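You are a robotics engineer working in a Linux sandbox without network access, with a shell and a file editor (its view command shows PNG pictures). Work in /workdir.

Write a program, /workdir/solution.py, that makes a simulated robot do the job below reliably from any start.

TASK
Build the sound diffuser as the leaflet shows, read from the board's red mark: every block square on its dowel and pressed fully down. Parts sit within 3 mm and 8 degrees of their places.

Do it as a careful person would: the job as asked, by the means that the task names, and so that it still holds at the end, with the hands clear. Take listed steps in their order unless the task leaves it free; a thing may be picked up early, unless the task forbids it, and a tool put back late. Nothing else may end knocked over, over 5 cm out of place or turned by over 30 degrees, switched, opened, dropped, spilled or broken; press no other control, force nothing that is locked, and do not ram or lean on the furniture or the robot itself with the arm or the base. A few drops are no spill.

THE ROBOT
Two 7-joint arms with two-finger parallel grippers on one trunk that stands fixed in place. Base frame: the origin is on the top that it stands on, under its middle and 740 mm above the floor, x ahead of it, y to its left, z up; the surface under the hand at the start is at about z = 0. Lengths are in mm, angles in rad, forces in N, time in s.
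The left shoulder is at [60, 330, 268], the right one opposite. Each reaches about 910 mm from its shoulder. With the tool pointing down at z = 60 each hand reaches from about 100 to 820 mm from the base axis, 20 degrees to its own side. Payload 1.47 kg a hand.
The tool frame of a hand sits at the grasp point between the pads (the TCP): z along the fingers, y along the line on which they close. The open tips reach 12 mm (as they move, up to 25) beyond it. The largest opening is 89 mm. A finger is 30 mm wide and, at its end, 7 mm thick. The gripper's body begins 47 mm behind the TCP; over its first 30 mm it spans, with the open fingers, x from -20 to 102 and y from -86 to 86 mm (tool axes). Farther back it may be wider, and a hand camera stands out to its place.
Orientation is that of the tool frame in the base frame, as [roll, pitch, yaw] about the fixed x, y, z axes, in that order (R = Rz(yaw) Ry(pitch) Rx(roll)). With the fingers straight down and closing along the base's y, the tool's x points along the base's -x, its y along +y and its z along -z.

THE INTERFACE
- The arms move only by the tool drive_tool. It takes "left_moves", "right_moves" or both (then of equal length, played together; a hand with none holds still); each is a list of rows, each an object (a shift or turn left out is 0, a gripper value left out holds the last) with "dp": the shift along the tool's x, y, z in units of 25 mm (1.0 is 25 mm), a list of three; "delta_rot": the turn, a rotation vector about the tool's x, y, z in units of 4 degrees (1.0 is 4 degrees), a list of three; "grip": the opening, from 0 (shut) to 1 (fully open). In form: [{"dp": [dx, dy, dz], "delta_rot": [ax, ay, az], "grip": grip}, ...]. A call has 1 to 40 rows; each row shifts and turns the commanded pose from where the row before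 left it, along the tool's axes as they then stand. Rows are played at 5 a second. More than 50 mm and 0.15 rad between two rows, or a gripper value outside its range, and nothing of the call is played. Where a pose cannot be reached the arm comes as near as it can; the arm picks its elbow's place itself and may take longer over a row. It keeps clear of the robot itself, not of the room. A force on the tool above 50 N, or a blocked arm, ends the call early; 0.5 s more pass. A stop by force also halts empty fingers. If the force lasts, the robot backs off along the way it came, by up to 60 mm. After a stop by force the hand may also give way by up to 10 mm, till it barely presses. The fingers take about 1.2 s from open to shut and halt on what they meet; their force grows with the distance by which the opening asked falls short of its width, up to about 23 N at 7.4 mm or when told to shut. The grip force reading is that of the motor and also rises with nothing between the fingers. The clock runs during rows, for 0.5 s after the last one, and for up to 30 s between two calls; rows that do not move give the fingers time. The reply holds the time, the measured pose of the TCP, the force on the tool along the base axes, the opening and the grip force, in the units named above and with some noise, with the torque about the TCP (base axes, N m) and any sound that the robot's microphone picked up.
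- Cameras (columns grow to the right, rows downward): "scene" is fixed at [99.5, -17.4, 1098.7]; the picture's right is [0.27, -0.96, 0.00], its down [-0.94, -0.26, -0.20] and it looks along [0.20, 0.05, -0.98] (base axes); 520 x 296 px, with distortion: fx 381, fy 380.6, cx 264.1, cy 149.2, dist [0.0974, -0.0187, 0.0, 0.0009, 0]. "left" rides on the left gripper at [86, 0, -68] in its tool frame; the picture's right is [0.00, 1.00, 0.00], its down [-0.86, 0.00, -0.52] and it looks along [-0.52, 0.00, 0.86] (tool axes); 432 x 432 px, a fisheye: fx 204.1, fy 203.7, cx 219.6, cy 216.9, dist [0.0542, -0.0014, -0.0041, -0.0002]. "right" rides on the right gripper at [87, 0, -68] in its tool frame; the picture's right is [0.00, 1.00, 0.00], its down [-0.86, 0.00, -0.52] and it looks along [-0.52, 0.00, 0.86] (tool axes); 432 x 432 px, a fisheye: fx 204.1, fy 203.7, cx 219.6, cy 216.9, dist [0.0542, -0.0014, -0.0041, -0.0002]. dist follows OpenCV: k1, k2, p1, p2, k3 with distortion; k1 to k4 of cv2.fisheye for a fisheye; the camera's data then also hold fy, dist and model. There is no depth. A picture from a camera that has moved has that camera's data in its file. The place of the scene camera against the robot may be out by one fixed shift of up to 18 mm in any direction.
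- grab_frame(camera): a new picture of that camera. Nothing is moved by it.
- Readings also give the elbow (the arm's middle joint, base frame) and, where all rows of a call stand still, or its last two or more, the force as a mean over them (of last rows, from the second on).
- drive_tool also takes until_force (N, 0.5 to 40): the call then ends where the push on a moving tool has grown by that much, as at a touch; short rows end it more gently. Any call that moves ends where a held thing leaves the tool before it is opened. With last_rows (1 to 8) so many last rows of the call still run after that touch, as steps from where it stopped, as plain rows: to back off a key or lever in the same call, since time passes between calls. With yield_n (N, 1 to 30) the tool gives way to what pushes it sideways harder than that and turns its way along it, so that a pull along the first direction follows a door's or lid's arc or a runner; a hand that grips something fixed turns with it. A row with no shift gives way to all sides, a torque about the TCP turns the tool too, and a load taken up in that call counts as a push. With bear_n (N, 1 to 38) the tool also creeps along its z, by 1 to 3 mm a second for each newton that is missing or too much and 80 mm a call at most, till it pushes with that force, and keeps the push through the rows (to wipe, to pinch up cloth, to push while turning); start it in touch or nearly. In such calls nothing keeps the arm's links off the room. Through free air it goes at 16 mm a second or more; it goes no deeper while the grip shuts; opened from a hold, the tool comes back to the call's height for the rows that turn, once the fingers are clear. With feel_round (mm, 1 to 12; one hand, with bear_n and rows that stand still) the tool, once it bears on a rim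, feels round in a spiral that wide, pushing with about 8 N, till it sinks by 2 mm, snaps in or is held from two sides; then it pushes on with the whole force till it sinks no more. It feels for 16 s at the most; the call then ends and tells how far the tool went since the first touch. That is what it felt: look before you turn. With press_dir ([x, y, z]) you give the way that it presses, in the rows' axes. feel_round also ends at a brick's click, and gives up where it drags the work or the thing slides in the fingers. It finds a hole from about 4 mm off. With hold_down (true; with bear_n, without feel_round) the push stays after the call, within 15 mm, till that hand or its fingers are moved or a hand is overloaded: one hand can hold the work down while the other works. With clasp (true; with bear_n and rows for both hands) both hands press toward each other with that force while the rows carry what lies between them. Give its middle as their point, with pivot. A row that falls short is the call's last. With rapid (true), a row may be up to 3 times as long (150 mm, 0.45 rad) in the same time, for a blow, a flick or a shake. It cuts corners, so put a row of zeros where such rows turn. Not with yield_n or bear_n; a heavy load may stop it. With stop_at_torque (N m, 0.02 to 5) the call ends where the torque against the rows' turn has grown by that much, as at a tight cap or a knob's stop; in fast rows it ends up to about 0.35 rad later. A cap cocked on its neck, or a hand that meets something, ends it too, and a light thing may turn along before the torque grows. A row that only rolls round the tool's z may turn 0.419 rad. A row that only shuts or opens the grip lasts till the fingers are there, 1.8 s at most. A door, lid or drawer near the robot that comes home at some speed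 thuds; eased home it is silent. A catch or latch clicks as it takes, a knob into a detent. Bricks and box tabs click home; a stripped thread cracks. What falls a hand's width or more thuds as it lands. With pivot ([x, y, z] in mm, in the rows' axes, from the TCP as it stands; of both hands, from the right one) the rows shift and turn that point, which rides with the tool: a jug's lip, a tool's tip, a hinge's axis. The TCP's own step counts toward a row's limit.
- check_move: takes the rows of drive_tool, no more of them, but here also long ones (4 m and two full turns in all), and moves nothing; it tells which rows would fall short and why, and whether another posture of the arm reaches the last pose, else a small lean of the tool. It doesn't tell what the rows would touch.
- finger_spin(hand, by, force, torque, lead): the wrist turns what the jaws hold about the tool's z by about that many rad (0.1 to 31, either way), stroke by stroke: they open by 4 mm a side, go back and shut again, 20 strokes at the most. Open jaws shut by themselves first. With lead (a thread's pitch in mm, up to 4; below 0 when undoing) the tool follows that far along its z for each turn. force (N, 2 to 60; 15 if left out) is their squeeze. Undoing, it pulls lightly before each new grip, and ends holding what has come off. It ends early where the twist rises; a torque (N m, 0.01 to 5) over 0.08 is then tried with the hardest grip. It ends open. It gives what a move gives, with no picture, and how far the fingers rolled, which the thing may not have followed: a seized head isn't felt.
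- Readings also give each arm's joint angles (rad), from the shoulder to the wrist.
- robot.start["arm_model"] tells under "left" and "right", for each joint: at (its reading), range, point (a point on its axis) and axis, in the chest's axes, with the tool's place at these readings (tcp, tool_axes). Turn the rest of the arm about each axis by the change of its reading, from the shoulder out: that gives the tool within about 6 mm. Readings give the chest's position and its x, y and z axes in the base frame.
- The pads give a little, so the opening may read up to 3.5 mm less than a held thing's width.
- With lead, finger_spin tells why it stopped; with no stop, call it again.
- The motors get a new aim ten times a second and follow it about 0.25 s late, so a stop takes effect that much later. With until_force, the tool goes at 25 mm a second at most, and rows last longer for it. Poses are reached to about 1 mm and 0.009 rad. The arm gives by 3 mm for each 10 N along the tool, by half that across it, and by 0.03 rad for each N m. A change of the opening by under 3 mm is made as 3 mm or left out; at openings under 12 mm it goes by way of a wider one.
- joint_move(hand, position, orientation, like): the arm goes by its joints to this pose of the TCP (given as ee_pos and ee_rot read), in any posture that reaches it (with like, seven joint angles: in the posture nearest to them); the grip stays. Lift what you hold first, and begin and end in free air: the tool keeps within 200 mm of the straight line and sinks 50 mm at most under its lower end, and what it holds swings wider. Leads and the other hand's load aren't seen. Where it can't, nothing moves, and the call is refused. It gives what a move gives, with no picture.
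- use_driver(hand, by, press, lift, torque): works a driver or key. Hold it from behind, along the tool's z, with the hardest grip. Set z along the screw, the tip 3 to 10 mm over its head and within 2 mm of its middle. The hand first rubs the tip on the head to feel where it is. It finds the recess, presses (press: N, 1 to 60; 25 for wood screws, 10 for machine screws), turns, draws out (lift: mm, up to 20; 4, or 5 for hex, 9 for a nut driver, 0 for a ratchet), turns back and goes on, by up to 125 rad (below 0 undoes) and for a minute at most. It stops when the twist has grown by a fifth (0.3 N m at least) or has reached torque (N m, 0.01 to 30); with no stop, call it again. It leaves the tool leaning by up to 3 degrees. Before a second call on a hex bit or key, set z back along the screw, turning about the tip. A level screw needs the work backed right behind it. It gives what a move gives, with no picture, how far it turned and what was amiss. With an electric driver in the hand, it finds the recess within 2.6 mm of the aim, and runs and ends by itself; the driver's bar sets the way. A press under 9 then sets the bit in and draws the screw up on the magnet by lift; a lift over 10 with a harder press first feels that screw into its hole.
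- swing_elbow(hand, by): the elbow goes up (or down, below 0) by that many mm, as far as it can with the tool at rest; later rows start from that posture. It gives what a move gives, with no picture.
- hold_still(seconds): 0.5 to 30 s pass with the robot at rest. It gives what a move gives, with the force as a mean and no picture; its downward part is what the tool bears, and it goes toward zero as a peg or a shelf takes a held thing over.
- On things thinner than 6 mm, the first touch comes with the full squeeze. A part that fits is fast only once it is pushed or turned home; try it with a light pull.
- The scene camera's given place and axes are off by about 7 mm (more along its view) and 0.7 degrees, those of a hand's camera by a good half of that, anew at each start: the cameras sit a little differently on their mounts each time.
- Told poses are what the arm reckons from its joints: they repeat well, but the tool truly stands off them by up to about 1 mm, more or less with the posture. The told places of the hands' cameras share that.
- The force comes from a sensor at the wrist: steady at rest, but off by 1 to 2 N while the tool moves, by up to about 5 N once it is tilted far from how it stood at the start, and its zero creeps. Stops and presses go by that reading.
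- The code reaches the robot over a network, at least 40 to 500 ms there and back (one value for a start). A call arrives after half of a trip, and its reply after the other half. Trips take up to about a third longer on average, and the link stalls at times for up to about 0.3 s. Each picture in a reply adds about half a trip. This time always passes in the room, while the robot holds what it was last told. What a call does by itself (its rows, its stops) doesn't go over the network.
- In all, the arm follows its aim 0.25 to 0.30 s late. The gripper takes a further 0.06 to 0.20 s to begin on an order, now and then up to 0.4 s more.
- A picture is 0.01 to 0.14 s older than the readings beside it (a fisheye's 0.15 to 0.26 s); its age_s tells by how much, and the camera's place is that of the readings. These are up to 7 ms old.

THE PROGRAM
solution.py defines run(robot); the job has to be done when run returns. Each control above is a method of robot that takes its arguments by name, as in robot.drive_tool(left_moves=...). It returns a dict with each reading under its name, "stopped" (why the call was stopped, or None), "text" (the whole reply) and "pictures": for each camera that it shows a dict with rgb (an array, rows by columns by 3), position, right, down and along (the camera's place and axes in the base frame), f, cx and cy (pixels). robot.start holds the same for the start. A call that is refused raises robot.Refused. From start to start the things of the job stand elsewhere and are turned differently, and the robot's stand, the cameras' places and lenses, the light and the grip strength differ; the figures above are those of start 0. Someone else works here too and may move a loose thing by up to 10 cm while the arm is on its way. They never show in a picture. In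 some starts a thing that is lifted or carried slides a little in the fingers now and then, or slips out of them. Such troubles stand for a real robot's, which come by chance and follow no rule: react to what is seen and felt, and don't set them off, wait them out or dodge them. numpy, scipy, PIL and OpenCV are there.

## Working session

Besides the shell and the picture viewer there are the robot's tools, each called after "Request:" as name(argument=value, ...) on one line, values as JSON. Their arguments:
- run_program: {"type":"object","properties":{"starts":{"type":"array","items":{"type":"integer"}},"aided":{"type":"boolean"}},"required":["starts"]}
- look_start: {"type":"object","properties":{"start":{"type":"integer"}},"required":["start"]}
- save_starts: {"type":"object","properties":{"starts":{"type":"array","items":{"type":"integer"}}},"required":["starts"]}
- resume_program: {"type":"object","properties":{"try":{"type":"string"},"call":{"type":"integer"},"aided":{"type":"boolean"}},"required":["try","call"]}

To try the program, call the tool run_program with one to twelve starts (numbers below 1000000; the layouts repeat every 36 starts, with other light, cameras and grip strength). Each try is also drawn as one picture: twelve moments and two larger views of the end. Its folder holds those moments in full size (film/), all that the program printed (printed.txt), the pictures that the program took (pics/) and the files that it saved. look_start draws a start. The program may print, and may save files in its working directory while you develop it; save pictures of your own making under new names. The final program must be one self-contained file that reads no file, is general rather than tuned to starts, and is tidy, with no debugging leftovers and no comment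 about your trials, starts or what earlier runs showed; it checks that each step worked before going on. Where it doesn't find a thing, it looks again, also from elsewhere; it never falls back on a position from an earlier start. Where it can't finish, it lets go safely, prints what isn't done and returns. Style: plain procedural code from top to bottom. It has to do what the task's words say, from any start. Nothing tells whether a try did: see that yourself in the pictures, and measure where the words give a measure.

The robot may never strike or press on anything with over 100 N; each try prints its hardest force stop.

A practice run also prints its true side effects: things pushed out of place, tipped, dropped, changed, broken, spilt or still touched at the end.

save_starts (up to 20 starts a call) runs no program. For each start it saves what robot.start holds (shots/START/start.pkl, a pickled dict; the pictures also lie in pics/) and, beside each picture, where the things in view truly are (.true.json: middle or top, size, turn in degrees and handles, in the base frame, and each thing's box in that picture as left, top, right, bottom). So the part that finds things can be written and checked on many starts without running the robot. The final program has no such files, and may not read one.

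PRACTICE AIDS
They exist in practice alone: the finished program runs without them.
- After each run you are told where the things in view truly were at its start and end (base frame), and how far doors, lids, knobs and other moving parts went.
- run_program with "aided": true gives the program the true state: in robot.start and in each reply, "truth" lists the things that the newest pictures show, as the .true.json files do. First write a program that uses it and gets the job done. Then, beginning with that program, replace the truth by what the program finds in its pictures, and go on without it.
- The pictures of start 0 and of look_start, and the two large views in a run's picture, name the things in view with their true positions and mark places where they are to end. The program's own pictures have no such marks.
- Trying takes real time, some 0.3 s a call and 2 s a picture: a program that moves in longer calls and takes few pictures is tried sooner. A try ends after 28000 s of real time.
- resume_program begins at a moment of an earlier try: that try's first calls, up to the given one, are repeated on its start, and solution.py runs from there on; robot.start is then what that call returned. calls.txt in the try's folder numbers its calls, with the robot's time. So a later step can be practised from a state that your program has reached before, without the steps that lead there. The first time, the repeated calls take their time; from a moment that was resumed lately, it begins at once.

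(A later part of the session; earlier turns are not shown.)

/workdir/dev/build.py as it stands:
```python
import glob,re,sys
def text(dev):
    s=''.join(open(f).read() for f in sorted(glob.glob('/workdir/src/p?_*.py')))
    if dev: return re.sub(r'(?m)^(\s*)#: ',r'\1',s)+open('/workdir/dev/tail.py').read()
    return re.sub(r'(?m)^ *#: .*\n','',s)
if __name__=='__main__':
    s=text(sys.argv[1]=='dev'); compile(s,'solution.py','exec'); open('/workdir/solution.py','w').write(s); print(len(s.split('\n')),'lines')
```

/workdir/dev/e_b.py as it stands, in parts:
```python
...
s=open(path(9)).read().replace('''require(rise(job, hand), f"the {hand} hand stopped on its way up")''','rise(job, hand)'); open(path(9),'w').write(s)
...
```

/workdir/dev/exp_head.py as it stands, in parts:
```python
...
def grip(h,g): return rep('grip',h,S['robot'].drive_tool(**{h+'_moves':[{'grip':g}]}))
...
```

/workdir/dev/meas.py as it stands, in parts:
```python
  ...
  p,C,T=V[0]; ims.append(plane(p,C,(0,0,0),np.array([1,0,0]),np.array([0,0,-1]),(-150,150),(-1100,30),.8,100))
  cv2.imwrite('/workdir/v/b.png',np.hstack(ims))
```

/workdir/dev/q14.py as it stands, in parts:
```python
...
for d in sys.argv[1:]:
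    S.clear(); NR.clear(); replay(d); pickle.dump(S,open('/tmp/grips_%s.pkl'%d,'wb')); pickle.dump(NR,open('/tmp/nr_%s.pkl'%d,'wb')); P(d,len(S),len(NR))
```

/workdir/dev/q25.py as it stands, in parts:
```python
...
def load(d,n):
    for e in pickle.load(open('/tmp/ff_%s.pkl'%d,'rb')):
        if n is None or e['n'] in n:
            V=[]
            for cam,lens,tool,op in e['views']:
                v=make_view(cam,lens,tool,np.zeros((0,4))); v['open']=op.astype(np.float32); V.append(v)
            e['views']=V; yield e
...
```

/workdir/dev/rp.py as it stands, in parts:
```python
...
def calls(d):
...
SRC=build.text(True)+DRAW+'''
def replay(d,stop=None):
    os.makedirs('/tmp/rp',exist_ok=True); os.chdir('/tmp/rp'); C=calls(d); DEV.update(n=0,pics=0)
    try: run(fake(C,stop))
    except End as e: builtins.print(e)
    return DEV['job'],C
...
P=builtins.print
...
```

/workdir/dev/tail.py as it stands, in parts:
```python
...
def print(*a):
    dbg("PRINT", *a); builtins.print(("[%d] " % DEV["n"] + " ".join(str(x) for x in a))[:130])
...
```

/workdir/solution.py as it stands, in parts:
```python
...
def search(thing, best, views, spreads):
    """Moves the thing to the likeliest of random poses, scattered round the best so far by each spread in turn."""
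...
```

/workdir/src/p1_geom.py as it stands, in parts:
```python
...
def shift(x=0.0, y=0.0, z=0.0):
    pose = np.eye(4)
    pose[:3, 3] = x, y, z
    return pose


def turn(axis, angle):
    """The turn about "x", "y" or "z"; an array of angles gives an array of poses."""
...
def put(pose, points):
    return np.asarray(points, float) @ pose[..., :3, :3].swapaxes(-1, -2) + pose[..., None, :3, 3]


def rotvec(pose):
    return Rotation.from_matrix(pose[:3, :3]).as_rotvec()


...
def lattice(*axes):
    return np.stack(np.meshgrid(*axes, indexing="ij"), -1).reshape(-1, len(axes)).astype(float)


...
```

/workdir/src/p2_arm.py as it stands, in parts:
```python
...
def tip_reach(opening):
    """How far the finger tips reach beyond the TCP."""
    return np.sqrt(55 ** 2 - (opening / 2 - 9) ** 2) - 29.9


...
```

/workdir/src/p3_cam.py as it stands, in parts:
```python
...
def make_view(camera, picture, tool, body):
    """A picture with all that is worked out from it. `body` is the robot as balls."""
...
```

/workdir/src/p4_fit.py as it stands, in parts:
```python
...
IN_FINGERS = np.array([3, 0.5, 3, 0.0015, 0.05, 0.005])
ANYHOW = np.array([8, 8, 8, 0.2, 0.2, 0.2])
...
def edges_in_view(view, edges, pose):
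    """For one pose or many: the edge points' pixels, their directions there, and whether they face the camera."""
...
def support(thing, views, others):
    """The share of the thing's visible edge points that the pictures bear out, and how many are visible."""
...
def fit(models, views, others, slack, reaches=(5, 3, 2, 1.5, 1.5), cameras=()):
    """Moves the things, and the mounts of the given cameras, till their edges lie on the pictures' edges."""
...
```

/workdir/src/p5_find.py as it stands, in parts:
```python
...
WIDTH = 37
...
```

View /workdir/v/a.png

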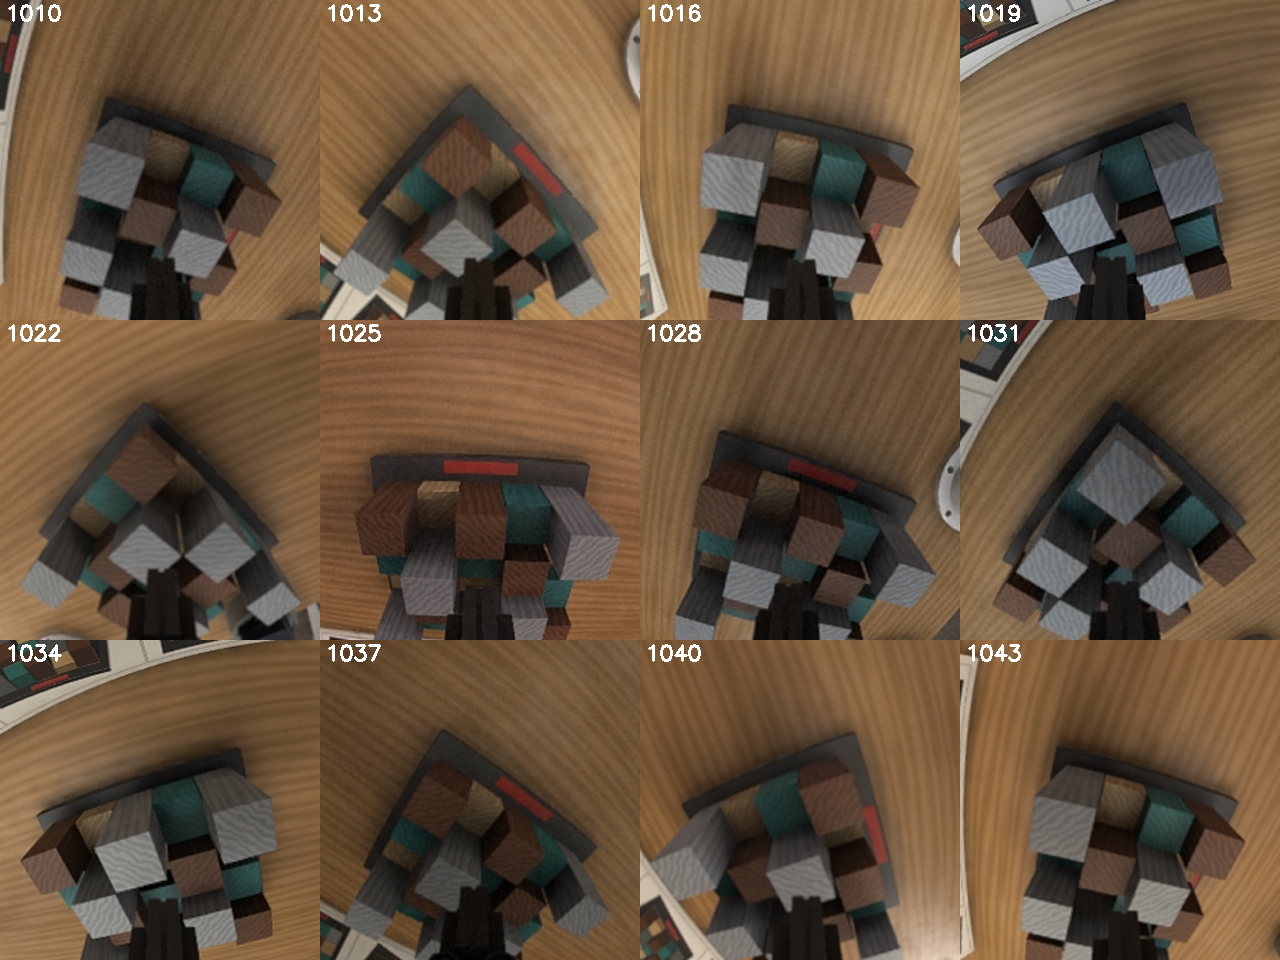

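```bash
cd /workdir && cat dev/rp.py; sed -n 1,62p src/p4_fit.py; ls runs/025_start1035/pics | sed -n 30,42p; ls runs/027_start1013/pics | wc -l; sed -n 140,175p runs/027_start1013/calls.txt | cut -c1-150
```

```text
"""replay helpers: exec(SRC) gives the dev build; replay(dir, stop) runs it against the log"""
from ld import *
import build, cv2, numpy as np, types
def calls(d):
    d=glob.glob('/workdir/runs/'+d+'*')[0] if not os.path.isdir(d) else d
    out=[]; f=open(d+'/calls.pkl','rb')
    while True:
        try: n,kw,r=pickle.load(f)
        except EOFError: return out
        if isinstance(r,dict):
            for p in r['pictures'].values(): p['rgb']=cv2.imdecode(p['rgb'],1)
        out.append((n,kw,r))
class Refused(Exception): pass
class End(BaseException): pass
def fake(C,stop=None):
    k=[0]
    def mk(name):
        def call(**kw):
            k[0]+=1
            if k[0]>=len(C) or (stop and k[0]>stop): raise End('end')
            n,kw0,r=C[k[0]]
            if n!=name: raise End('diverged at %d: %s vs logged %s'%(k[0],name,n))
            if isinstance(r,str): raise Refused(r)
            return r
        return call
    return types.SimpleNamespace(start=C[0][2],Refused=Refused,**{n:mk(n) for n in ("drive_tool","joint_move","grab_frame","hold_still","check_move","swing_elbow")})
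SRC=build.text(True)+DRAW+'''
def replay(d,stop=None):
    os.makedirs('/tmp/rp',exist_ok=True); os.chdir('/tmp/rp'); C=calls(d); DEV.update(n=0,pics=0)
    try: run(fake(C,stop))
    except End as e: builtins.print(e)
    return DEV['job'],C
def view_at(C,k,cams):
    r=[c[2] for c in C[:k] if isinstance(c[2],dict) and 'left_ee_pos' in c[2]][-1]; h=C[k][1]['camera']
    v=make_view(cams[h],C[k][2]['pictures'][h],told_pose(r,h),body_of(r)); v.update(hand=h,truth=C[k][2].get('truth'),reading=r,k=k); return v
P=builtins.print
'''
# ---------------------------------------------------------------- fitting things to pictures
# A thing's "edges" are rows of a point, the edge's direction and the normals of the faces that meet there.

ON_TABLE = np.array([15, 15, 1e-4, 1e-6, 1e-6, 0.3])  # how far a pose may be off: x, y, z and turns
LEVEL = np.array([15, 15, 3, 1e-6, 1e-6, 0.3])
IN_FINGERS = np.array([3, 0.5, 3, 0.0015, 0.05, 0.005])
ANYHOW = np.array([8, 8, 8, 0.2, 0.2, 0.2])
CAMERA_SLACK = np.array([4, 4, 4, 0.01, 0.01, 0.01, 0.01])  # the same for a mount, and for the focal length


def line_edges(start, end, normals, step):
    count = max(2, round(norm(np.subtract(end, start)) / step))
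    direction = np.subtract(end, start) / norm(np.subtract(end, start))
    return [[point, direction, *normals] for point in np.linspace(start, end, count + 2)[1:-1]]


def box_edges(half, step):
    edges = []
    for axis, sign_a, sign_b in itertools.product(range(3), (-1, 1), (-1, 1)):
        along, a, b = np.roll(np.eye(3), axis, 0) * [[1], [sign_a], [sign_b]]
        edges += line_edges((a + b - along) * half, (a + b + along) * half, (a, b), step)
    return edges


def printed_edges(middle, half, step):
    """The outline of a rectangle on a thing's upper face."""
    corners = middle + np.array([[1, 1, 0], [-1, 1, 0], [-1, -1, 0], [1, -1, 0]]) * [*half, 0]
    return [edge for a, b in zip(corners, np.roll(corners, 1, 0))
            for edge in line_edges(a, b, ((0, 0, 1), (0, 0, 1)), step)]


def edges_in_view(view, edges, pose):
    """For one pose or many: the edge points' pixels, their directions there, and whether they face the camera."""
    seen_as = inv(camera_pose(view)) @ pose
    pixels = through_lens(view, put(seen_as, edges[:, 0]))
    along = through_lens(view, put(seen_as, edges[:, 0] + edges[:, 1])) - pixels
    eye = inv(seen_as)[..., :3, 3]
    facing = [eye @ edges[:, i].T > (edges[:, 0] * edges[:, i]).sum(1) for i in (2, 3)]
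    return pixels, along / (norm(along, axis=-1, keepdims=True) + 1e-9), facing[0] | facing[1]


def measure_edges(view, thing, others, reach):
    """Looks across each visible edge for the picture's edge, up to `reach` pixels away.

    Returns the points, the normals in the picture, the offsets along them and the edges' contrast.
    """
    pixels, along, visible = edges_in_view(view, thing["edges"], thing["pose"])
    points = put(thing["pose"], thing["edges"][:, 0])
    visible &= sample(view["open"], pixels) > 0.9
    visible &= ((pixels > reach + 2) & (pixels < len(view["open"]) - reach - 3)).all(1)
    visible[visible] = ~hidden(all_but(thing, others), camera_pose(view)[:3, 3], points[visible])
    normals = along[visible, ::-1] * [1, -1]
    steps = np.arange(-reach - 1.5, reach + 1.6, 0.25)
    profile = sample(view["rgb"], pixels[visible, None] + normals[:, None] * steps[:, None])
    slope, steps = norm(profile[:, 4:] - profile[:, :-4], axis=2), steps[2:-2]
    peak = (slope * np.exp(-0.5 * (steps / reach) ** 2)).argmax(1)
    near = slope * (np.abs(steps - steps[peak, None]) <= 1.5)
    top = np.maximum(near - 0.7 * near.max(1, keepdims=True), 1e-6)
    return points[visible], normals, top @ steps / top.sum(1), near.max(1) * 110 / (profile.mean((1, 2)) + 35)


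def support(thing, views, others):
043_left.png
049_left.json
049_left.png
053_left.json
053_left.png
062_left.json
062_left.png
066_left.json
066_left.png
072_left.json
072_left.png
083_right.json
083_right.png
390
140 269.4 s hold_still
141 269.7 s grab_frame
142 275.2 s drive_tool
143 276.6 s hold_still
144 276.9 s grab_frame
145 279.4 s drive_tool
146 281.9 s drive_tool
147 283.4 s drive_tool
148 285.1 s drive_tool
149 286.4 s hold_still
150 286.8 s grab_frame
151 288.9 s drive_tool
152 292.7 s drive_tool
153 295.0 s drive_tool
154 298.1 s drive_tool
155 300.6 s joint_move
156 301.0 s check_move
157 302.3 s hold_still
158 302.6 s grab_frame
159 308.0 s drive_tool
160 309.3 s hold_still
161 309.7 s grab_frame
162 312.1 s drive_tool
163 313.6 s drive_tool
164 315.8 s drive_tool
165 318.7 s drive_tool
166 320.8 s joint_move
167 323.5 s joint_move
168 324.8 s hold_still
169 325.2 s grab_frame
170 332.0 s drive_tool
171 333.9 s hold_still
172 337.4 s drive_tool
173 339.1 s joint_move
174 340.9 s joint_move
175 343.1 s joint_move
```

```bash
cd /workdir && cat src/p3_cam.py
```

```text
# ---------------------------------------------------------------- pictures

MOUNT = shift(86, 0, -68) @ turn("z", np.pi / 2) @ turn("x", np.radians(-31.16))


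def told_pose(reading, hand):
    pose = shift(*reading[hand + "_ee_pos"])
    pose[:3, :3] = Rotation.from_euler("xyz", reading[hand + "_ee_rot"]).as_matrix()
    return pose


def camera_pose(view):
    return view["tool"] @ view["camera"]["mount"]


def through_lens(view, points):
    """The pixels of points that are given in the camera's frame."""
    lens, (k1, k2, k3, k4) = view["lens"], view["lens"]["dist"]
    off_axis = np.hypot(points[..., 0], points[..., 1]) + 1e-9
    angle = np.arctan2(off_axis, points[..., 2])
    a2 = angle * angle
    scale = view["camera"]["zoom"] * angle * (1 + a2 * (k1 + a2 * (k2 + a2 * (k3 + a2 * k4)))) / off_axis
    return points[..., :2] * scale[..., None] * [lens["f"], lens["fy"]] + [lens["cx"], lens["cy"]]


def project(view, points):
    return through_lens(view, put(inv(camera_pose(view)), points))


def sample(image, pixels):
    """Interpolates the image at an array of pixels; outside of the image the value is 0."""
    flat = pixels.reshape(-1, 2).astype(np.float32)
    values = cv2.remap(image, np.resize(flat, (len(flat) // 256 + 1, 256, 2)), None, cv2.INTER_LINEAR)
    return values.reshape((-1,) + image.shape[2:])[:len(flat)].reshape(pixels.shape[:-1] + image.shape[2:])


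def ramp(value, low, high):
    return np.clip((value - low) / (high - low), 0, 1).astype(np.float32)


def colour_maps(rgb):
    """How well each pixel suits each colour, from 0 to 1, judged against the table's wood."""
    red, green, blue = cv2.split(np.log(cv2.GaussianBlur(rgb, (0, 0), 1.0) + 4))
    table = (red - blue > 0.35) & (green > np.median(green) - 0.3)
    warm, yellow, light = (c - np.median(c[table]) if table.any() else c
                           for c in (red - green, green - blue, (red + green + blue) / 3))
    hue = warm - 0.7 * yellow
    wood = ramp(np.abs(hue + 0.02), 0.13, 0.08) * ramp(yellow, -0.27, -0.18)
    neutral = ramp(np.abs(warm + 0.25), 0.16, 0.1) * ramp(yellow, -0.18, -0.27)
    standing_out = light - cv2.blur(light * wood, (91, 91)) / (cv2.blur(wood, (91, 91)) + 1e-3)
    return {"wood": wood, "no wood": 1 - wood, "grey": neutral,
            "teal": ramp(warm, -0.4, -0.55) * ramp(yellow, -0.65, -0.5),
            "brown": ramp(hue, 0.04, 0.09) * ramp(warm, -0.18, -0.1) * ramp(warm, 0.45, 0.3),
            "beige": wood * (0.3 + 0.7 * ramp(standing_out, 0.1, 0.28)),
            "red": ramp(hue, 0.25, 0.35)}


def edge_directions(rgb):
    """The direction of the edge at each pixel as a vector of its doubled angle, short where it is faint."""
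    dx, dy = (cv2.Sobel(rgb, -1, *order) / 8 for order in ((1, 0), (0, 1)))
    xx, yy, xy = (dx * dx).sum(2), (dy * dy).sum(2), (dx * dy).sum(2)
    faint = 0.07 * (rgb.mean(2) + 35)
    return cv2.GaussianBlur(np.dstack([yy - xx, -2 * xy]) / (xx + yy + faint ** 2)[..., None], (0, 0), 0.8)


def make_view(camera, picture, tool, body):
    """A picture with all that is worked out from it. `body` is the robot as balls."""
    rgb = picture["rgb"].astype(np.float32)
    view = {"camera": camera, "lens": picture, "tool": tool, "rgb": cv2.GaussianBlur(rgb, (0, 0), 0.7)}
    view.update(colour_maps(rgb), directions=edge_directions(view["rgb"]))
    view["open"] = cv2.circle(np.zeros(rgb.shape[:2], np.float32), (int(picture["cx"]), int(picture["cy"])),
                              int(1.13 * picture["f"]), 1, -1)
    body = moved(inv(camera_pose(view)), body)
    distance = norm(body[:, :3], axis=1)
    ahead = (distance > 2 * body[:, 3]) & (body[:, 2] > 0)
    sizes = picture["f"] * (1.1 * body[:, 3] + 5) / distance
    for pixel, size in zip(through_lens(view, body[ahead, :3]), sizes[ahead]):
        cv2.circle(view["open"], (int(pixel[0]), int(pixel[1])), int(size), 0, -1)
    return view


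def hidden(boxes, eye, points):
    """Which of the points the boxes hide from the eye."""
    if not boxes:
        return np.zeros(len(points), bool)
    into = inv(np.array([b["pose"] for b in boxes]))
    half = np.array([b["half"] for b in boxes])[:, None] + 0.4
    start = put(into, eye[None])
    way = put(into, points) - start + 1e-9
    enter, leave = ((sign * np.sign(way) * half - start) / way for sign in (-1, 1))
    return (np.maximum(enter.max(2), 0) < np.minimum(leave.min(2), 0.99)).any(0)


def nearest_views(views, point, count):
    """The views that see the point best."""
    seeing = [v for v in views if sample(v["open"], project(v, point[None]))[0] > 0.5]
    distances = np.array([norm(camera_pose(v)[:3, 3] - point) for v in seeing])
    return [seeing[k] for rank, k in enumerate(distances.argsort()[:count])
            if rank < 2 or distances[k] < 1.4 * distances.min()]


def votes(views, colour, points):
    """The share of the views that see this colour at each point; nearer views count for more."""
    total = weights = 0
    for view in views:
        values = sample(np.dstack([view[colour], view["open"]]), project(view, points))
        weight = values[..., 1] * (400 / norm(points - camera_pose(view)[:3, 3], axis=-1)) ** 4
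        total, weights = total + weight * values[..., 0], weights + weight
    return total / (weights + 0.05)
```

```bash
cd /workdir/dev && cat > q34.py <<'E'
from rp import *
exec(SRC)
# collect each measure_grip: the picture, the grip before and after
LOG=[]
real=measure_grip
def measure_grip(job,hand):
    g0=job['grip'].copy(); v=real(job,hand); LOG.append((DEV['n'],dict(job['held']),g0,job['grip'].copy(),v)); return v
job,C=replay('025_start1035',315)
T=[]
for n,b,g0,g1,v in LOG:
    if n in (161,213,291,310):
        a=np.ascontiguousarray(v['lens']['rgb'][...,::-1]); s=4; x0,y0=140,130
        a=cv2.resize(a[y0:y0+160,x0:x0+160],None,fx=s,fy=s,interpolation=cv2.INTER_CUBIC); a=np.clip(a*1.4,0,255).astype(np.uint8)
        vv=dict(v,tool=np.eye(4))
        for g,c in ((g0,(0,255,0)),(g1,(0,0,255))):
            px,_,f=edges_in_view(vv,b['edges'],inv(g))
            for p in px[f]: cv2.circle(a,(int((p[0]-x0+.5)*s),int((p[1]-y0+.5)*s)),2,c,-1)
        cv2.putText(a,str(n),(5,25),0,0.8,(255,255,255),2); T.append(a)
        tr=[t for t in (C[n][2].get('truth') or []) if t['name']=='beige block']
        P(n,[ (inv(v['tool'])@np.r_[t['centre'],1])[:3] for t in tr if t['centre'][2]>90], inv(g0)[:3,3], inv(g1)[:3,3])
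cv2.imwrite('/workdir/v/b.png',np.vstack([np.hstack(T[:2]),np.hstack(T[2:])]))
E
PYTHONPATH=. python3 q34.py
```

```text
Traceback (most recent call last):
  File "/workdir/dev/q34.py", line 1, in <module>
    from rp import *
  File "/workdir/dev/rp.py", line 3, in <module>
    import build, cv2, numpy as np, types
ModuleNotFoundError: No module named 'cv2'
```

View /workdir/v/b.png

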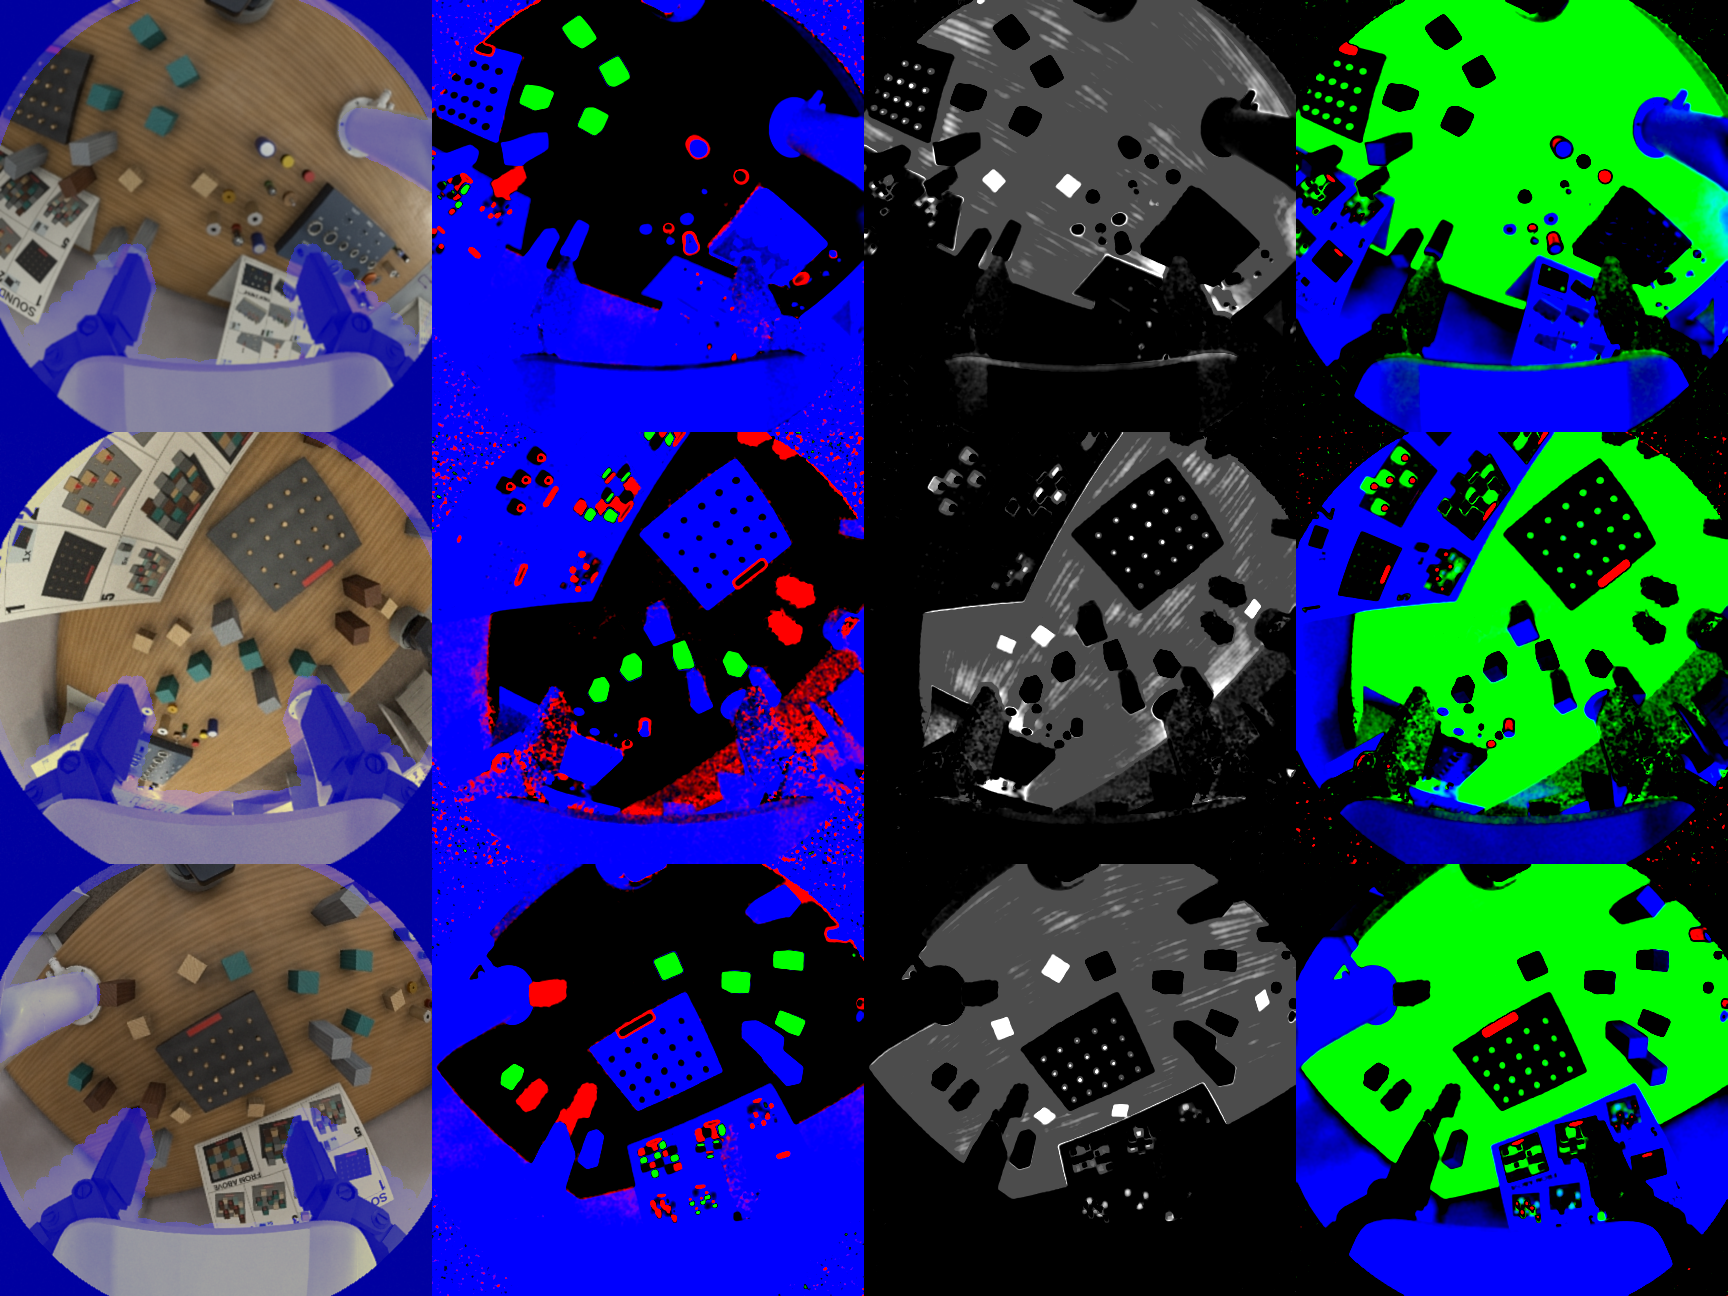

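```bash
cd /workdir/dev && python3 q34.py
```

```text
[162] Setback: the beige block didn't reach the table
end
161 [array([-3.14,  1.99, 36.87])] [-14.38  -0.    33.75] [-6.92  0.3  38.63]
213 [array([-2.88,  0.36, 38.94])] [-6.92  0.3  38.63] [-5.78  0.55 39.74]
291 [array([-8.25, -0.06, 27.89])] [-8.02 -0.   25.99] [-8.98  0.37 31.3 ]
310 [array([-2.87,  0.7 , 19.01])] [ 0.36 -0.   19.4 ] [ 0.19  0.49 19.09]
```

View /workdir/v/b.png

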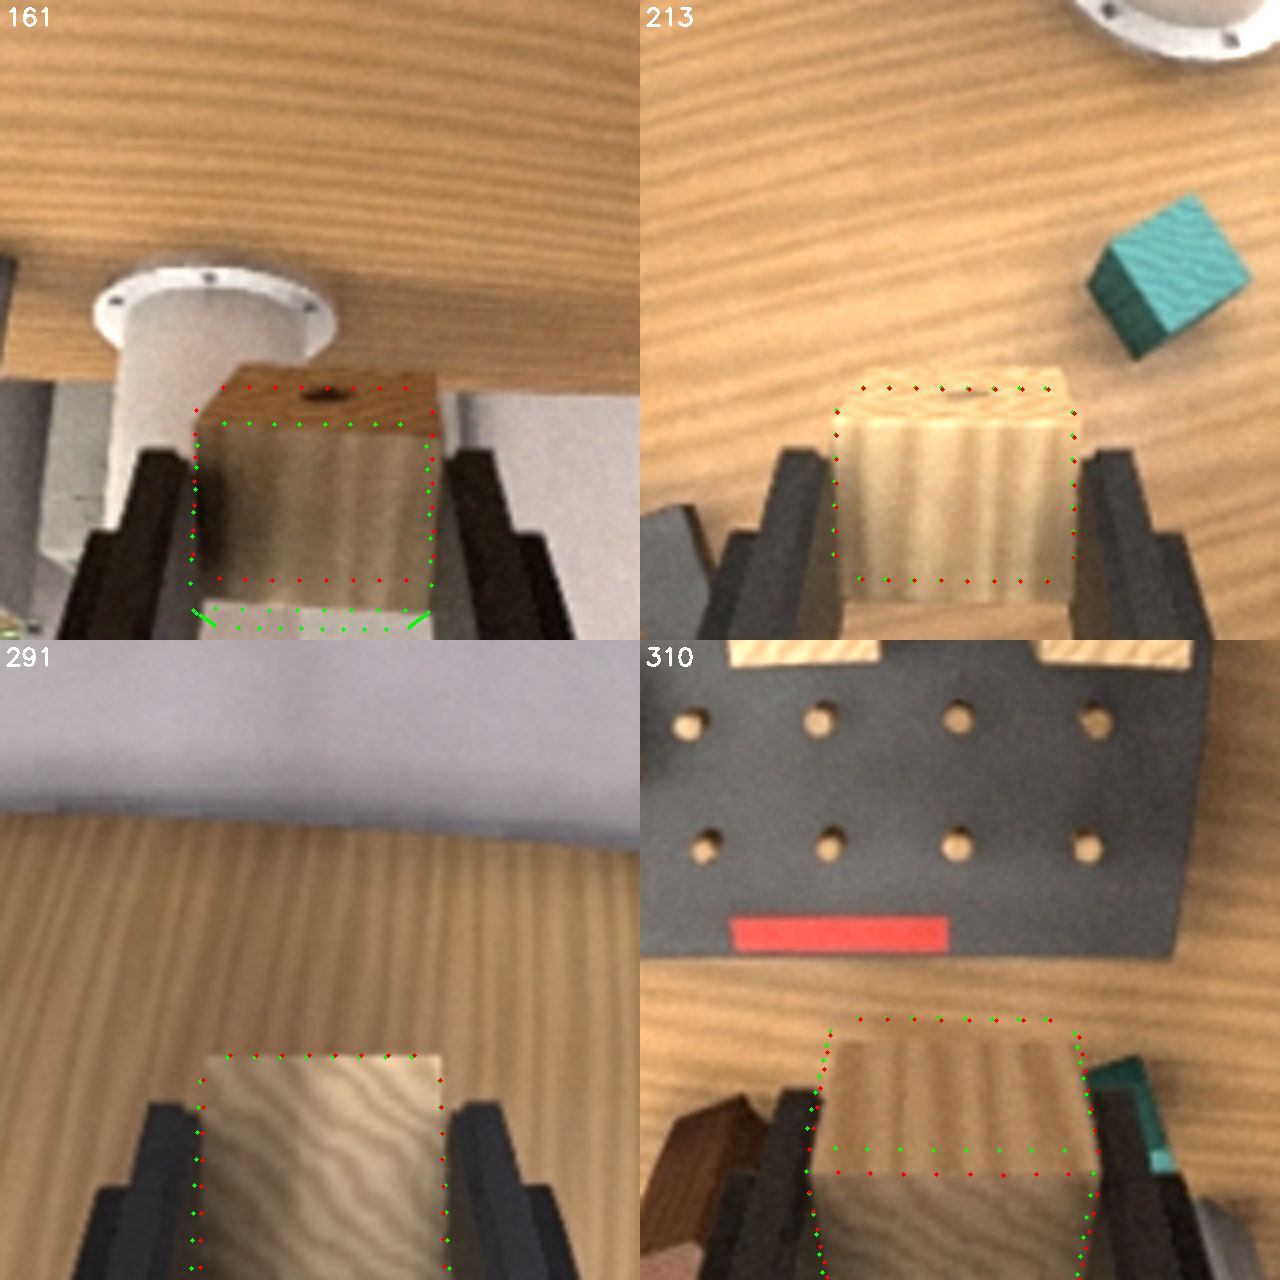

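```bash
cd /workdir/dev && grep -h "on purpose" ../runs/023_start102/printed.txt; cat > q35.py <<'E'
from rp import *
exec(SRC)
LOG=[]
real=measure_grip
def measure_grip(job,hand):
    g0=job['grip'].copy(); b=dict(job['held']); v=real(job,hand)
    LOG.append((DEV['n'],b,g0,job['grip'].copy(),dict(camera=dict(v['camera']),lens=v['lens'],tool=v['tool']),DEV['truth'])); return v
for name in sys.argv[1:]:
    LOG.clear(); DEV.pop('drops',None)
    import re
    DROPS=eval(re.search(r'(?m)^DROPS = (.*)',open('/workdir/runs/%s/solution.py'%name).read())[1])
    job,C=replay(name)
    P(name,DEV['n'],len(C),len(LOG))
    pickle.dump(LOG,open('/tmp/grips_%s.pkl'%name,'wb'))
E
(timeout 560 python3 q35.py 025_start1035 025_start1038 025_start1017 023_start102 023_start107 > /tmp/g1.txt 2>&1 &
timeout 560 python3 q35.py 023_start103 023_start104 023_start105 023_start106 > /tmp/g2.txt 2>&1; wait); grep -v "Setback\|note" /tmp/g1.txt /tmp/g2.txt; ls -la /tmp/grips_*
```

```text
[159] note: dropped on purpose 3
[587] note: dropped on purpose 8
[763] note: dropped on purpose 11
[1031] note: dropped on purpose 17
-rw-r--r-- 1 agent agent 89618368 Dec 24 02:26 /tmp/grips_020_start38.pkl
-rw-r--r-- 1 agent agent 91858609 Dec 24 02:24 /tmp/grips_020_start41.pkl
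-rw-r--r-- 1 agent agent 91858839 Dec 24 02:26 /tmp/grips_020_start47.pkl
-rw-r--r-- 1 agent agent 91858787 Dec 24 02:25 /tmp/grips_020_start48.pkl
-rw-r--r-- 1 agent agent 94099234 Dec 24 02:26 /tmp/grips_020_start55.pkl
-rw-r--r-- 1 agent agent 98580117 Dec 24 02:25 /tmp/grips_020_start63.pkl
-rw-r--r-- 1 agent agent 29600150 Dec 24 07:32 /tmp/grips_023_start102.pkl
-rw-r--r-- 1 agent agent 28490896 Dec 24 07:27 /tmp/grips_023_start103.pkl
-rw-r--r-- 1 agent agent 26742279 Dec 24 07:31 /tmp/grips_023_start104.pkl
-rw-r--r-- 1 agent agent 23339799 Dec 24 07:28 /tmp/grips_025_start1017.pkl
-rw-r--r-- 1 agent agent 26204850 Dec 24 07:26 /tmp/grips_025_start1035.pkl
-rw-r--r-- 1 agent agent 23339514 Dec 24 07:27 /tmp/grips_025_start1038.pkl
```

```bash
cd /workdir/dev && cat > q36.py <<'E'
from rp import *
exec(SRC)
def search(held,grip,view,swings,pen):
    views = [dict(view, tool=np.eye(4), open=np.ones_like(view["open"]))]
    found = []
    for slip, swing in itertools.product((0, 3, 6, 10, 15, 20), swings):
        if not found or found[0][0] < 0.8:
            slide = shift(*[0, 0, 12] - slip * view["tool"][2, :3]) @ turn("y", swing) @ shift(z=-12)
            block = dict(held, pose=slide @ inv(grip))
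            fit([block], views, [], IN_FINGERS)
            ch=grip@block['pose']; s=support(block, views, [])
            found.append((s[0] - 0.004 * norm(ch[:3, 3])-pen*norm(rotvec(ch)), block,s))
    b=max(found, key=lambda entry: entry[0]); return b[1]['pose'],b[2],len(found)
SW=[0]+[s*a for a in (0.1,0.22,0.35,0.5,0.65,0.8) for s in (1,-1)]
T=[]
for f in sorted(glob.glob('/tmp/grips_02[35]*')):
    L=pickle.load(open(f,'rb'))
    for n,b,g0,g1,v,truth in L:
        v=make_view(v['camera'],v['lens'],v['tool'],np.zeros((0,4)))
        t0=time.time(); p,s,k=search(b,g0,v,SW,0.2); dt=time.time()-t0
        if k>1:
            tr=[(inv(v['tool'])@np.r_[t['centre'],1])[:3] for t in truth if t['name']==b['colour']+' block' and t['centre'][2]>45]
            tr=min(tr,key=norm) if tr else np.full(3,np.nan)
            P(f[11:-4],n,'old err %.1f turn %.1f | new err %.1f turn %.1f'%(norm(inv(g1)[:3,3]-tr),np.degrees(rotvec(inv(g1)@g0))[1],norm(p[:3,3]-tr),np.degrees(rotvec(p@g0))[1]),'%.2f %d'%s,'%.1fs'%dt,flush=True)
            if norm(rotvec(p@g1))>0.02:
                a=np.ascontiguousarray(v['lens']['rgb'][...,::-1]); sc=2; x0,y0=120,130
                a=cv2.resize(a[y0:y0+200,x0:x0+200],None,fx=sc,fy=sc,interpolation=cv2.INTER_CUBIC); a=np.clip(a*1.4,0,255).astype(np.uint8)
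                for g,c in ((inv(p),(0,255,0)),(g1,(0,0,255))):
                    px,_,fc=edges_in_view(dict(v,tool=np.eye(4)),b['edges'],inv(g))
                    for q in px[fc]: cv2.circle(a,(int((q[0]-x0+.5)*sc),int((q[1]-y0+.5)*sc)),1,c,-1)
                cv2.putText(a,f[-8:-4]+' '+str(n),(5,25),0,0.7,(255,255,255),2); T.append(a)
while len(T)%3: T.append(T[0]*0)
cv2.imwrite('/workdir/v/c1.png',np.vstack([np.hstack(T[i:i+3]) for i in range(0,len(T),3)]))
E
python3 q36.py
```

```text
023_start102 135 old err 1.0 turn -2.2 | new err 1.0 turn -2.2 0.78 54 0.2s
023_start102 228 old err nan turn -0.1 | new err nan turn -0.1 0.78 86 0.2s
023_start102 245 old err 0.8 turn -0.3 | new err 0.8 turn -0.3 0.80 54 0.2s
023_start102 400 old err 2.1 turn 1.2 | new err 2.1 turn 1.2 0.65 54 0.2s
023_start102 416 old err 0.7 turn 0.2 | new err 0.7 turn 0.2 0.65 54 0.2s
023_start102 462 old err 1.4 turn -1.6 | new err 1.4 turn -1.6 0.81 54 0.2s
023_start102 479 old err 1.2 turn 0.1 | new err 1.2 turn 0.1 0.76 54 0.2s
023_start102 510 old err 1.2 turn -2.4 | new err 1.4 turn -1.7 0.81 64 0.2s
023_start102 978 old err 1.4 turn -0.3 | new err 1.3 turn -0.1 0.79 86 0.2s
023_start103 302 old err 4.3 turn 16.6 | new err 4.3 turn 16.6 0.87 54 0.2s
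023_start103 394 old err 1.3 turn -1.9 | new err 1.3 turn -1.9 0.78 64 0.2s
023_start103 446 old err 1.6 turn 2.1 | new err 1.6 turn 2.1 0.84 64 0.2s
023_start103 529 old err 1.7 turn -0.3 | new err 1.7 turn -0.3 0.80 64 0.2s
023_start103 554 old err 1.4 turn -1.4 | new err 1.4 turn -1.4 0.72 64 0.2s
023_start103 633 old err 1.7 turn 0.8 | new err 1.7 turn 0.8 0.89 64 0.2s
023_start103 775 old err 1.9 turn 0.5 | new err 1.9 turn 0.5 0.80 76 0.2s
023_start103 778 old err 2.3 turn -0.4 | new err 2.3 turn -0.4 0.84 76 0.2s
023_start103 830 old err nan turn -6.1 | new err nan turn -6.1 0.64 86 0.2s
023_start103 847 old err nan turn -0.2 | new err nan turn -0.2 0.92 86 0.2s
023_start103 1005 old err nan turn 0.6 | new err nan turn 0.6 0.74 86 0.2s
023_start103 1090 old err nan turn 0.5 | new err nan turn 0.5 0.79 86 0.2s
023_start103 1093 old err nan turn -0.1 | new err nan turn -0.1 0.80 86 0.2s
023_start104 150 old err 2.0 turn -0.1 | new err 2.0 turn -0.1 0.80 54 0.2s
023_start104 792 old err 1.8 turn -0.4 | new err 1.8 turn -0.4 0.79 76 0.2s
023_start104 1021 old err nan turn -0.0 | new err nan turn -0.0 0.78 86 0.2s
023_start104 1119 old err nan turn -0.5 | new err nan turn -0.5 0.80 86 0.2s
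025_start1035 161 old err 4.5 turn 12.5 | new err 4.5 turn 12.5 0.53 30 0.2s
025_start1035 213 old err 3.0 turn 5.9 | new err 3.0 turn 5.9 0.50 30 0.2s
025_start1035 291 old err 3.5 turn 12.3 | new err 3.5 turn 12.3 0.91 32 0.2s
025_start1035 310 old err 3.1 turn 6.6 | new err 3.1 turn 6.6 0.67 54 0.2s
025_start1035 313 old err 0.9 turn -7.1 | new err 0.9 turn -7.1 0.85 54 0.2s
025_start1035 604 old err 1.0 turn 0.2 | new err 1.0 turn 0.2 0.80 64 0.2s
025_start1035 632 old err 1.6 turn 1.6 | new err 1.6 turn 1.6 0.88 76 0.2s
025_start1038 66 old err 1.0 turn 0.9 | new err 1.0 turn 0.9 0.80 54 0.2s
025_start1038 141 old err 1.2 turn 1.6 | new err 1.2 turn 1.6 0.83 54 0.2s
025_start1038 169 old err 1.0 turn 1.6 | new err 1.0 turn 1.6 0.89 54 0.2s
025_start1038 294 old err 1.4 turn 1.2 | new err 1.4 turn 1.2 0.97 64 0.2sTraceback (most recent call last):
  File "/workdir/dev/q36.py", line 33, in <module>
    cv2.imwrite('/workdir/v/c1.png',np.vstack([np.hstack(T[i:i+3]) for i in range(0,len(T),3)]))
                                    ~~~~~~~~~^^^^^^^^^^^^^^^^^^^^^^^^^^^^^^^^^^^^^^^^^^^^^^^^^^
    return _nx.concatenate(arrs, 0, dtype=dtype, casting=casting)
           ~~~~~~~~~~~~~~~^^^^^^^^^^^^^^^^^^^^^^^^^^^^^^^^^^^^^^^
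ValueError: need at least one array to concatenate
```

View /workdir/v/c1.png

```text
The path /workdir/v/c1.png does not exist. Please provide a valid path.
```

```bash
cd /workdir/dev && cat > q37.py <<'E'
from rp import *
exec(SRC)
L=pickle.load(open('/tmp/grips_025_start1035.pkl','rb'))
P('tip',tip_reach(WIDTH),WIDTH)
T=[]
for n,b,g0,g1,v,truth in L:
    if n==161: G=g0
    if n not in (161,213): continue
    v=make_view(v['camera'],v['lens'],v['tool'],np.zeros((0,4)))
    views = [dict(v, tool=np.eye(4), open=np.ones_like(v["open"]))]
    tr=[(inv(v['tool'])@np.r_[t['centre'],1])[:3] for t in truth if t['name']==b['colour']+' block' and t['centre'][2]>45][0]
    for slack in (IN_FINGERS,ANYHOW):
        out=[]
        for a in np.arange(-1.2,1.2,0.04):
            p=turn('y',a)@inv(G); p[:3,3]=tr*[1,0,1]
            k=dict(b,pose=p); fit([k],views,[],slack); out.append((support(k,views,[]),k['pose']))
        out.sort(key=lambda e:-e[0][0])
        for s,p in out[:3]:
            ch=p@G; piv=np.linalg.lstsq((np.eye(3)-ch[:3,:3])[np.ix_([0,2],[0,2])],ch[[0,2],3],rcond=None)[0]
            P(n,s,p[:3,3],np.degrees(rotvec(ch)),'pivot',piv,'true',tr)
        p=out[0][1]
        a=np.ascontiguousarray(v['lens']['rgb'][...,::-1]); sc=3; x0,y0=140,150
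        a=cv2.resize(a[y0:y0+160,x0:x0+160],None,fx=sc,fy=sc,interpolation=cv2.INTER_CUBIC)
        px,_,fc=edges_in_view(views[0],b['edges'],p)
        for q in px[fc]: cv2.circle(a,(int((q[0]-x0+.5)*sc),int((q[1]-y0+.5)*sc)),1,(0,255,0),-1)
        T.append(a)
P('corners',put(inv(G),lattice((-1,1),[0],(-1,1))*b['half']*[1,1,0]+lattice([0,0],[0],(-15,15))))
cv2.imwrite('/workdir/v/c1.png',np.vstack([np.hstack(T[:2]),np.hstack(T[2:])]))
E
python3 q37.py
```

```text
tip 24.273332923127413 37
161 (np.float64(0.6296296296296297), 54) [-3.93  0.54 37.87] [-0.01 37.89  0.04] pivot [-3.15 20.59] true [-3.14  1.99 36.87]
161 (np.float64(0.6296296296296297), 54) [-3.95  0.55 37.89] [-0.01 38.53  0.03] pivot [-3.24 20.9 ] true [-3.14  1.99 36.87]
161 (np.float64(0.625), 32) [-2.75  0.42 36.6 ] [  0.01 -68.84   0.01] pivot [-10.64  43.66] true [-3.14  1.99 36.87]
161 (np.float64(0.9629629629629629), 54) [-3.58  2.37 37.47] [-5.59 37.26 -2.55] pivot [-3.32 19.69] true [-3.14  1.99 36.87]
161 (np.float64(0.9629629629629629), 54) [-3.58  2.37 37.47] [-5.59 37.33 -2.57] pivot [-3.33 19.71] true [-3.14  1.99 36.87]
161 (np.float64(0.9629629629629629), 54) [-3.59  2.37 37.48] [-5.56 37.37 -2.59] pivot [-3.34 19.75] true [-3.14  1.99 36.87]
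213 (np.float64(0.7222222222222222), 54) [-3.84  0.71 38.2 ] [ 0.01 36.1  -0.  ] pivot [-2.28 19.8 ] true [-2.88  0.36 38.94]
213 (np.float64(0.6666666666666666), 54) [-3.5   0.68 38.15] [ 0.   34.47  0.01] pivot [-1.85 18.42] true [-2.88  0.36 38.94]
213 (np.float64(0.6481481481481481), 54) [-3.53  0.66 38.41] [ 0.   33.78 -0.  ] pivot [-1.28 18.22] true [-2.88  0.36 38.94]
213 (np.float64(0.8333333333333334), 54) [-3.85  1.32 38.25] [-1.13 35.66 -1.67] pivot [-2.11 19.65] true [-2.88  0.36 38.94]
213 (np.float64(0.8148148148148148), 54) [-4.03  1.31 38.2 ] [-1.06 36.42 -1.75] pivot [-2.44 20.26] true [-2.88  0.36 38.94]
213 (np.float64(0.8148148148148148), 54) [-3.93  1.27 38.23] [-0.92 36.7  -1.69] pivot [-2.4  20.25] true [-2.88  0.36 38.94]
corners [[-20.93  -0.    56.65]
 [-38.13   0.    32.07]
 [  9.38  -0.    35.43]
 [ -7.83   0.    10.85]]
```

View /workdir/v/c1.png

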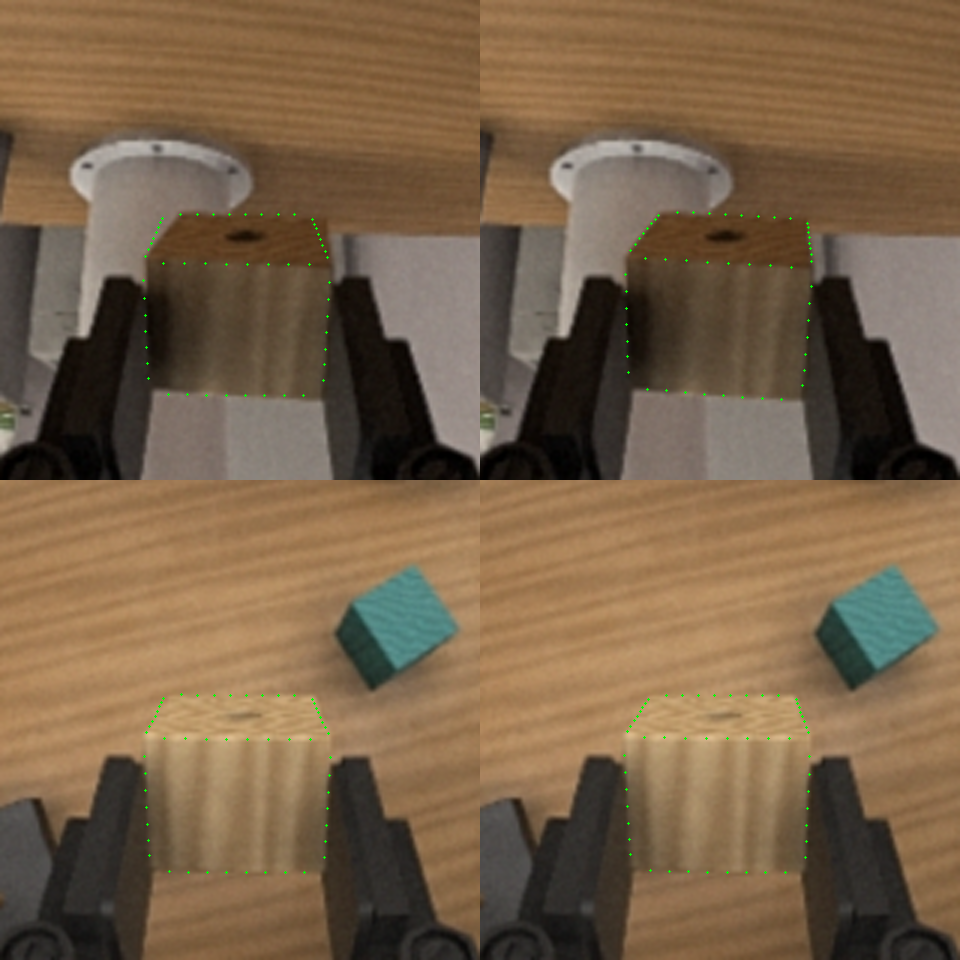

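```bash
cd /workdir && python3 - <<'E'
import cv2,glob,numpy as np
T=[]
for run in ('027_start1013','024_start1035'):
    L=[l.split() for l in open('runs/%s/calls.txt'%run) if l[0].isdigit()]
    names={int(l[0]):l[3] for l in L}; tm={int(l[0]):float(l[1]) for l in L}
    # a grip picture, one move, then a 1 s rest: a setback after setting down
    ks=[k for k in names if names[k]=='grab_frame' and names.get(k+1)=='drive_tool' and names.get(k+2)=='hold_still' and names.get(k+3)!='grab_frame']
    print(run,ks)
    pics=sorted(int(f.split('/')[-1].split('_')[0]) for f in glob.glob('runs/%s/pics/*.png'%run))
    ks=[pics[pics.index(ks[0])-1]]+ks
    for k in ks[:6]:
        a=cv2.imread(glob.glob('runs/%s/pics/%03d_*.png'%(run,k))[0])[150:330,130:310]
        a=cv2.resize(np.clip(a*1.3,0,255).astype(np.uint8),(320,320),interpolation=cv2.INTER_CUBIC); cv2.putText(a,run[-4:]+' %d'%k,(5,20),0,0.7,(255,255,255),2); T.append(a)
while len(T)%4: T.append(T[0]*0)
cv2.imwrite('v/c2.png',np.vstack([np.hstack(T[i:i+4]) for i in range(0,len(T),4)]))
E
```

```text
027_start1013 [169, 217, 270, 323]Traceback (most recent call last):
  File "<stdin>", line 10, in <module>
ValueError: 169 is not in list
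```

View /workdir/v/c2.png

```text
The path /workdir/v/c2.png does not exist. Please provide a valid path.
```

```bash
cd /workdir && python3 - <<'E'
import cv2,glob,numpy as np
T=[]
for run in ('027_start1013','024_start1035'):
    L=[l.split() for l in open('runs/%s/calls.txt'%run) if l[0].isdigit()]
    names={int(l[0]):l[3] for l in L}
    grabs=[k for k in names if names[k]=='grab_frame']
    ks=[k for k in grabs if names.get(k+1)=='drive_tool' and names.get(k+2)=='hold_still' and names.get(k+3)!='grab_frame']
    pics=sorted([f for f in glob.glob('runs/%s/pics/*.png'%run) if not f.split('/')[-1].startswith('000')],key=lambda f:int(f.split('/')[-1].split('_')[0]))
    print(run,ks,len(grabs),len(pics))
    ks=[grabs[grabs.index(ks[0])-1]]+ks
    for k in ks[:6]:
        a=cv2.imread(pics[grabs.index(k)])[150:330,130:310]
        a=cv2.resize(np.clip(a*1.3,0,255).astype(np.uint8),(320,320),interpolation=cv2.INTER_CUBIC); cv2.putText(a,run[-4:]+' %d'%k,(5,20),0,0.7,(255,255,255),2); T.append(a)
while len(T)%4: T.append(T[0]*0)
cv2.imwrite('v/c2.png',np.vstack([np.hstack(T[i:i+4]) for i in range(0,len(T),4)]))
E
```

```text
027_start1013 [169, 217, 270, 323] 192 192
024_start1035 [159, 215, 256, 297, 884] 199 199
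```

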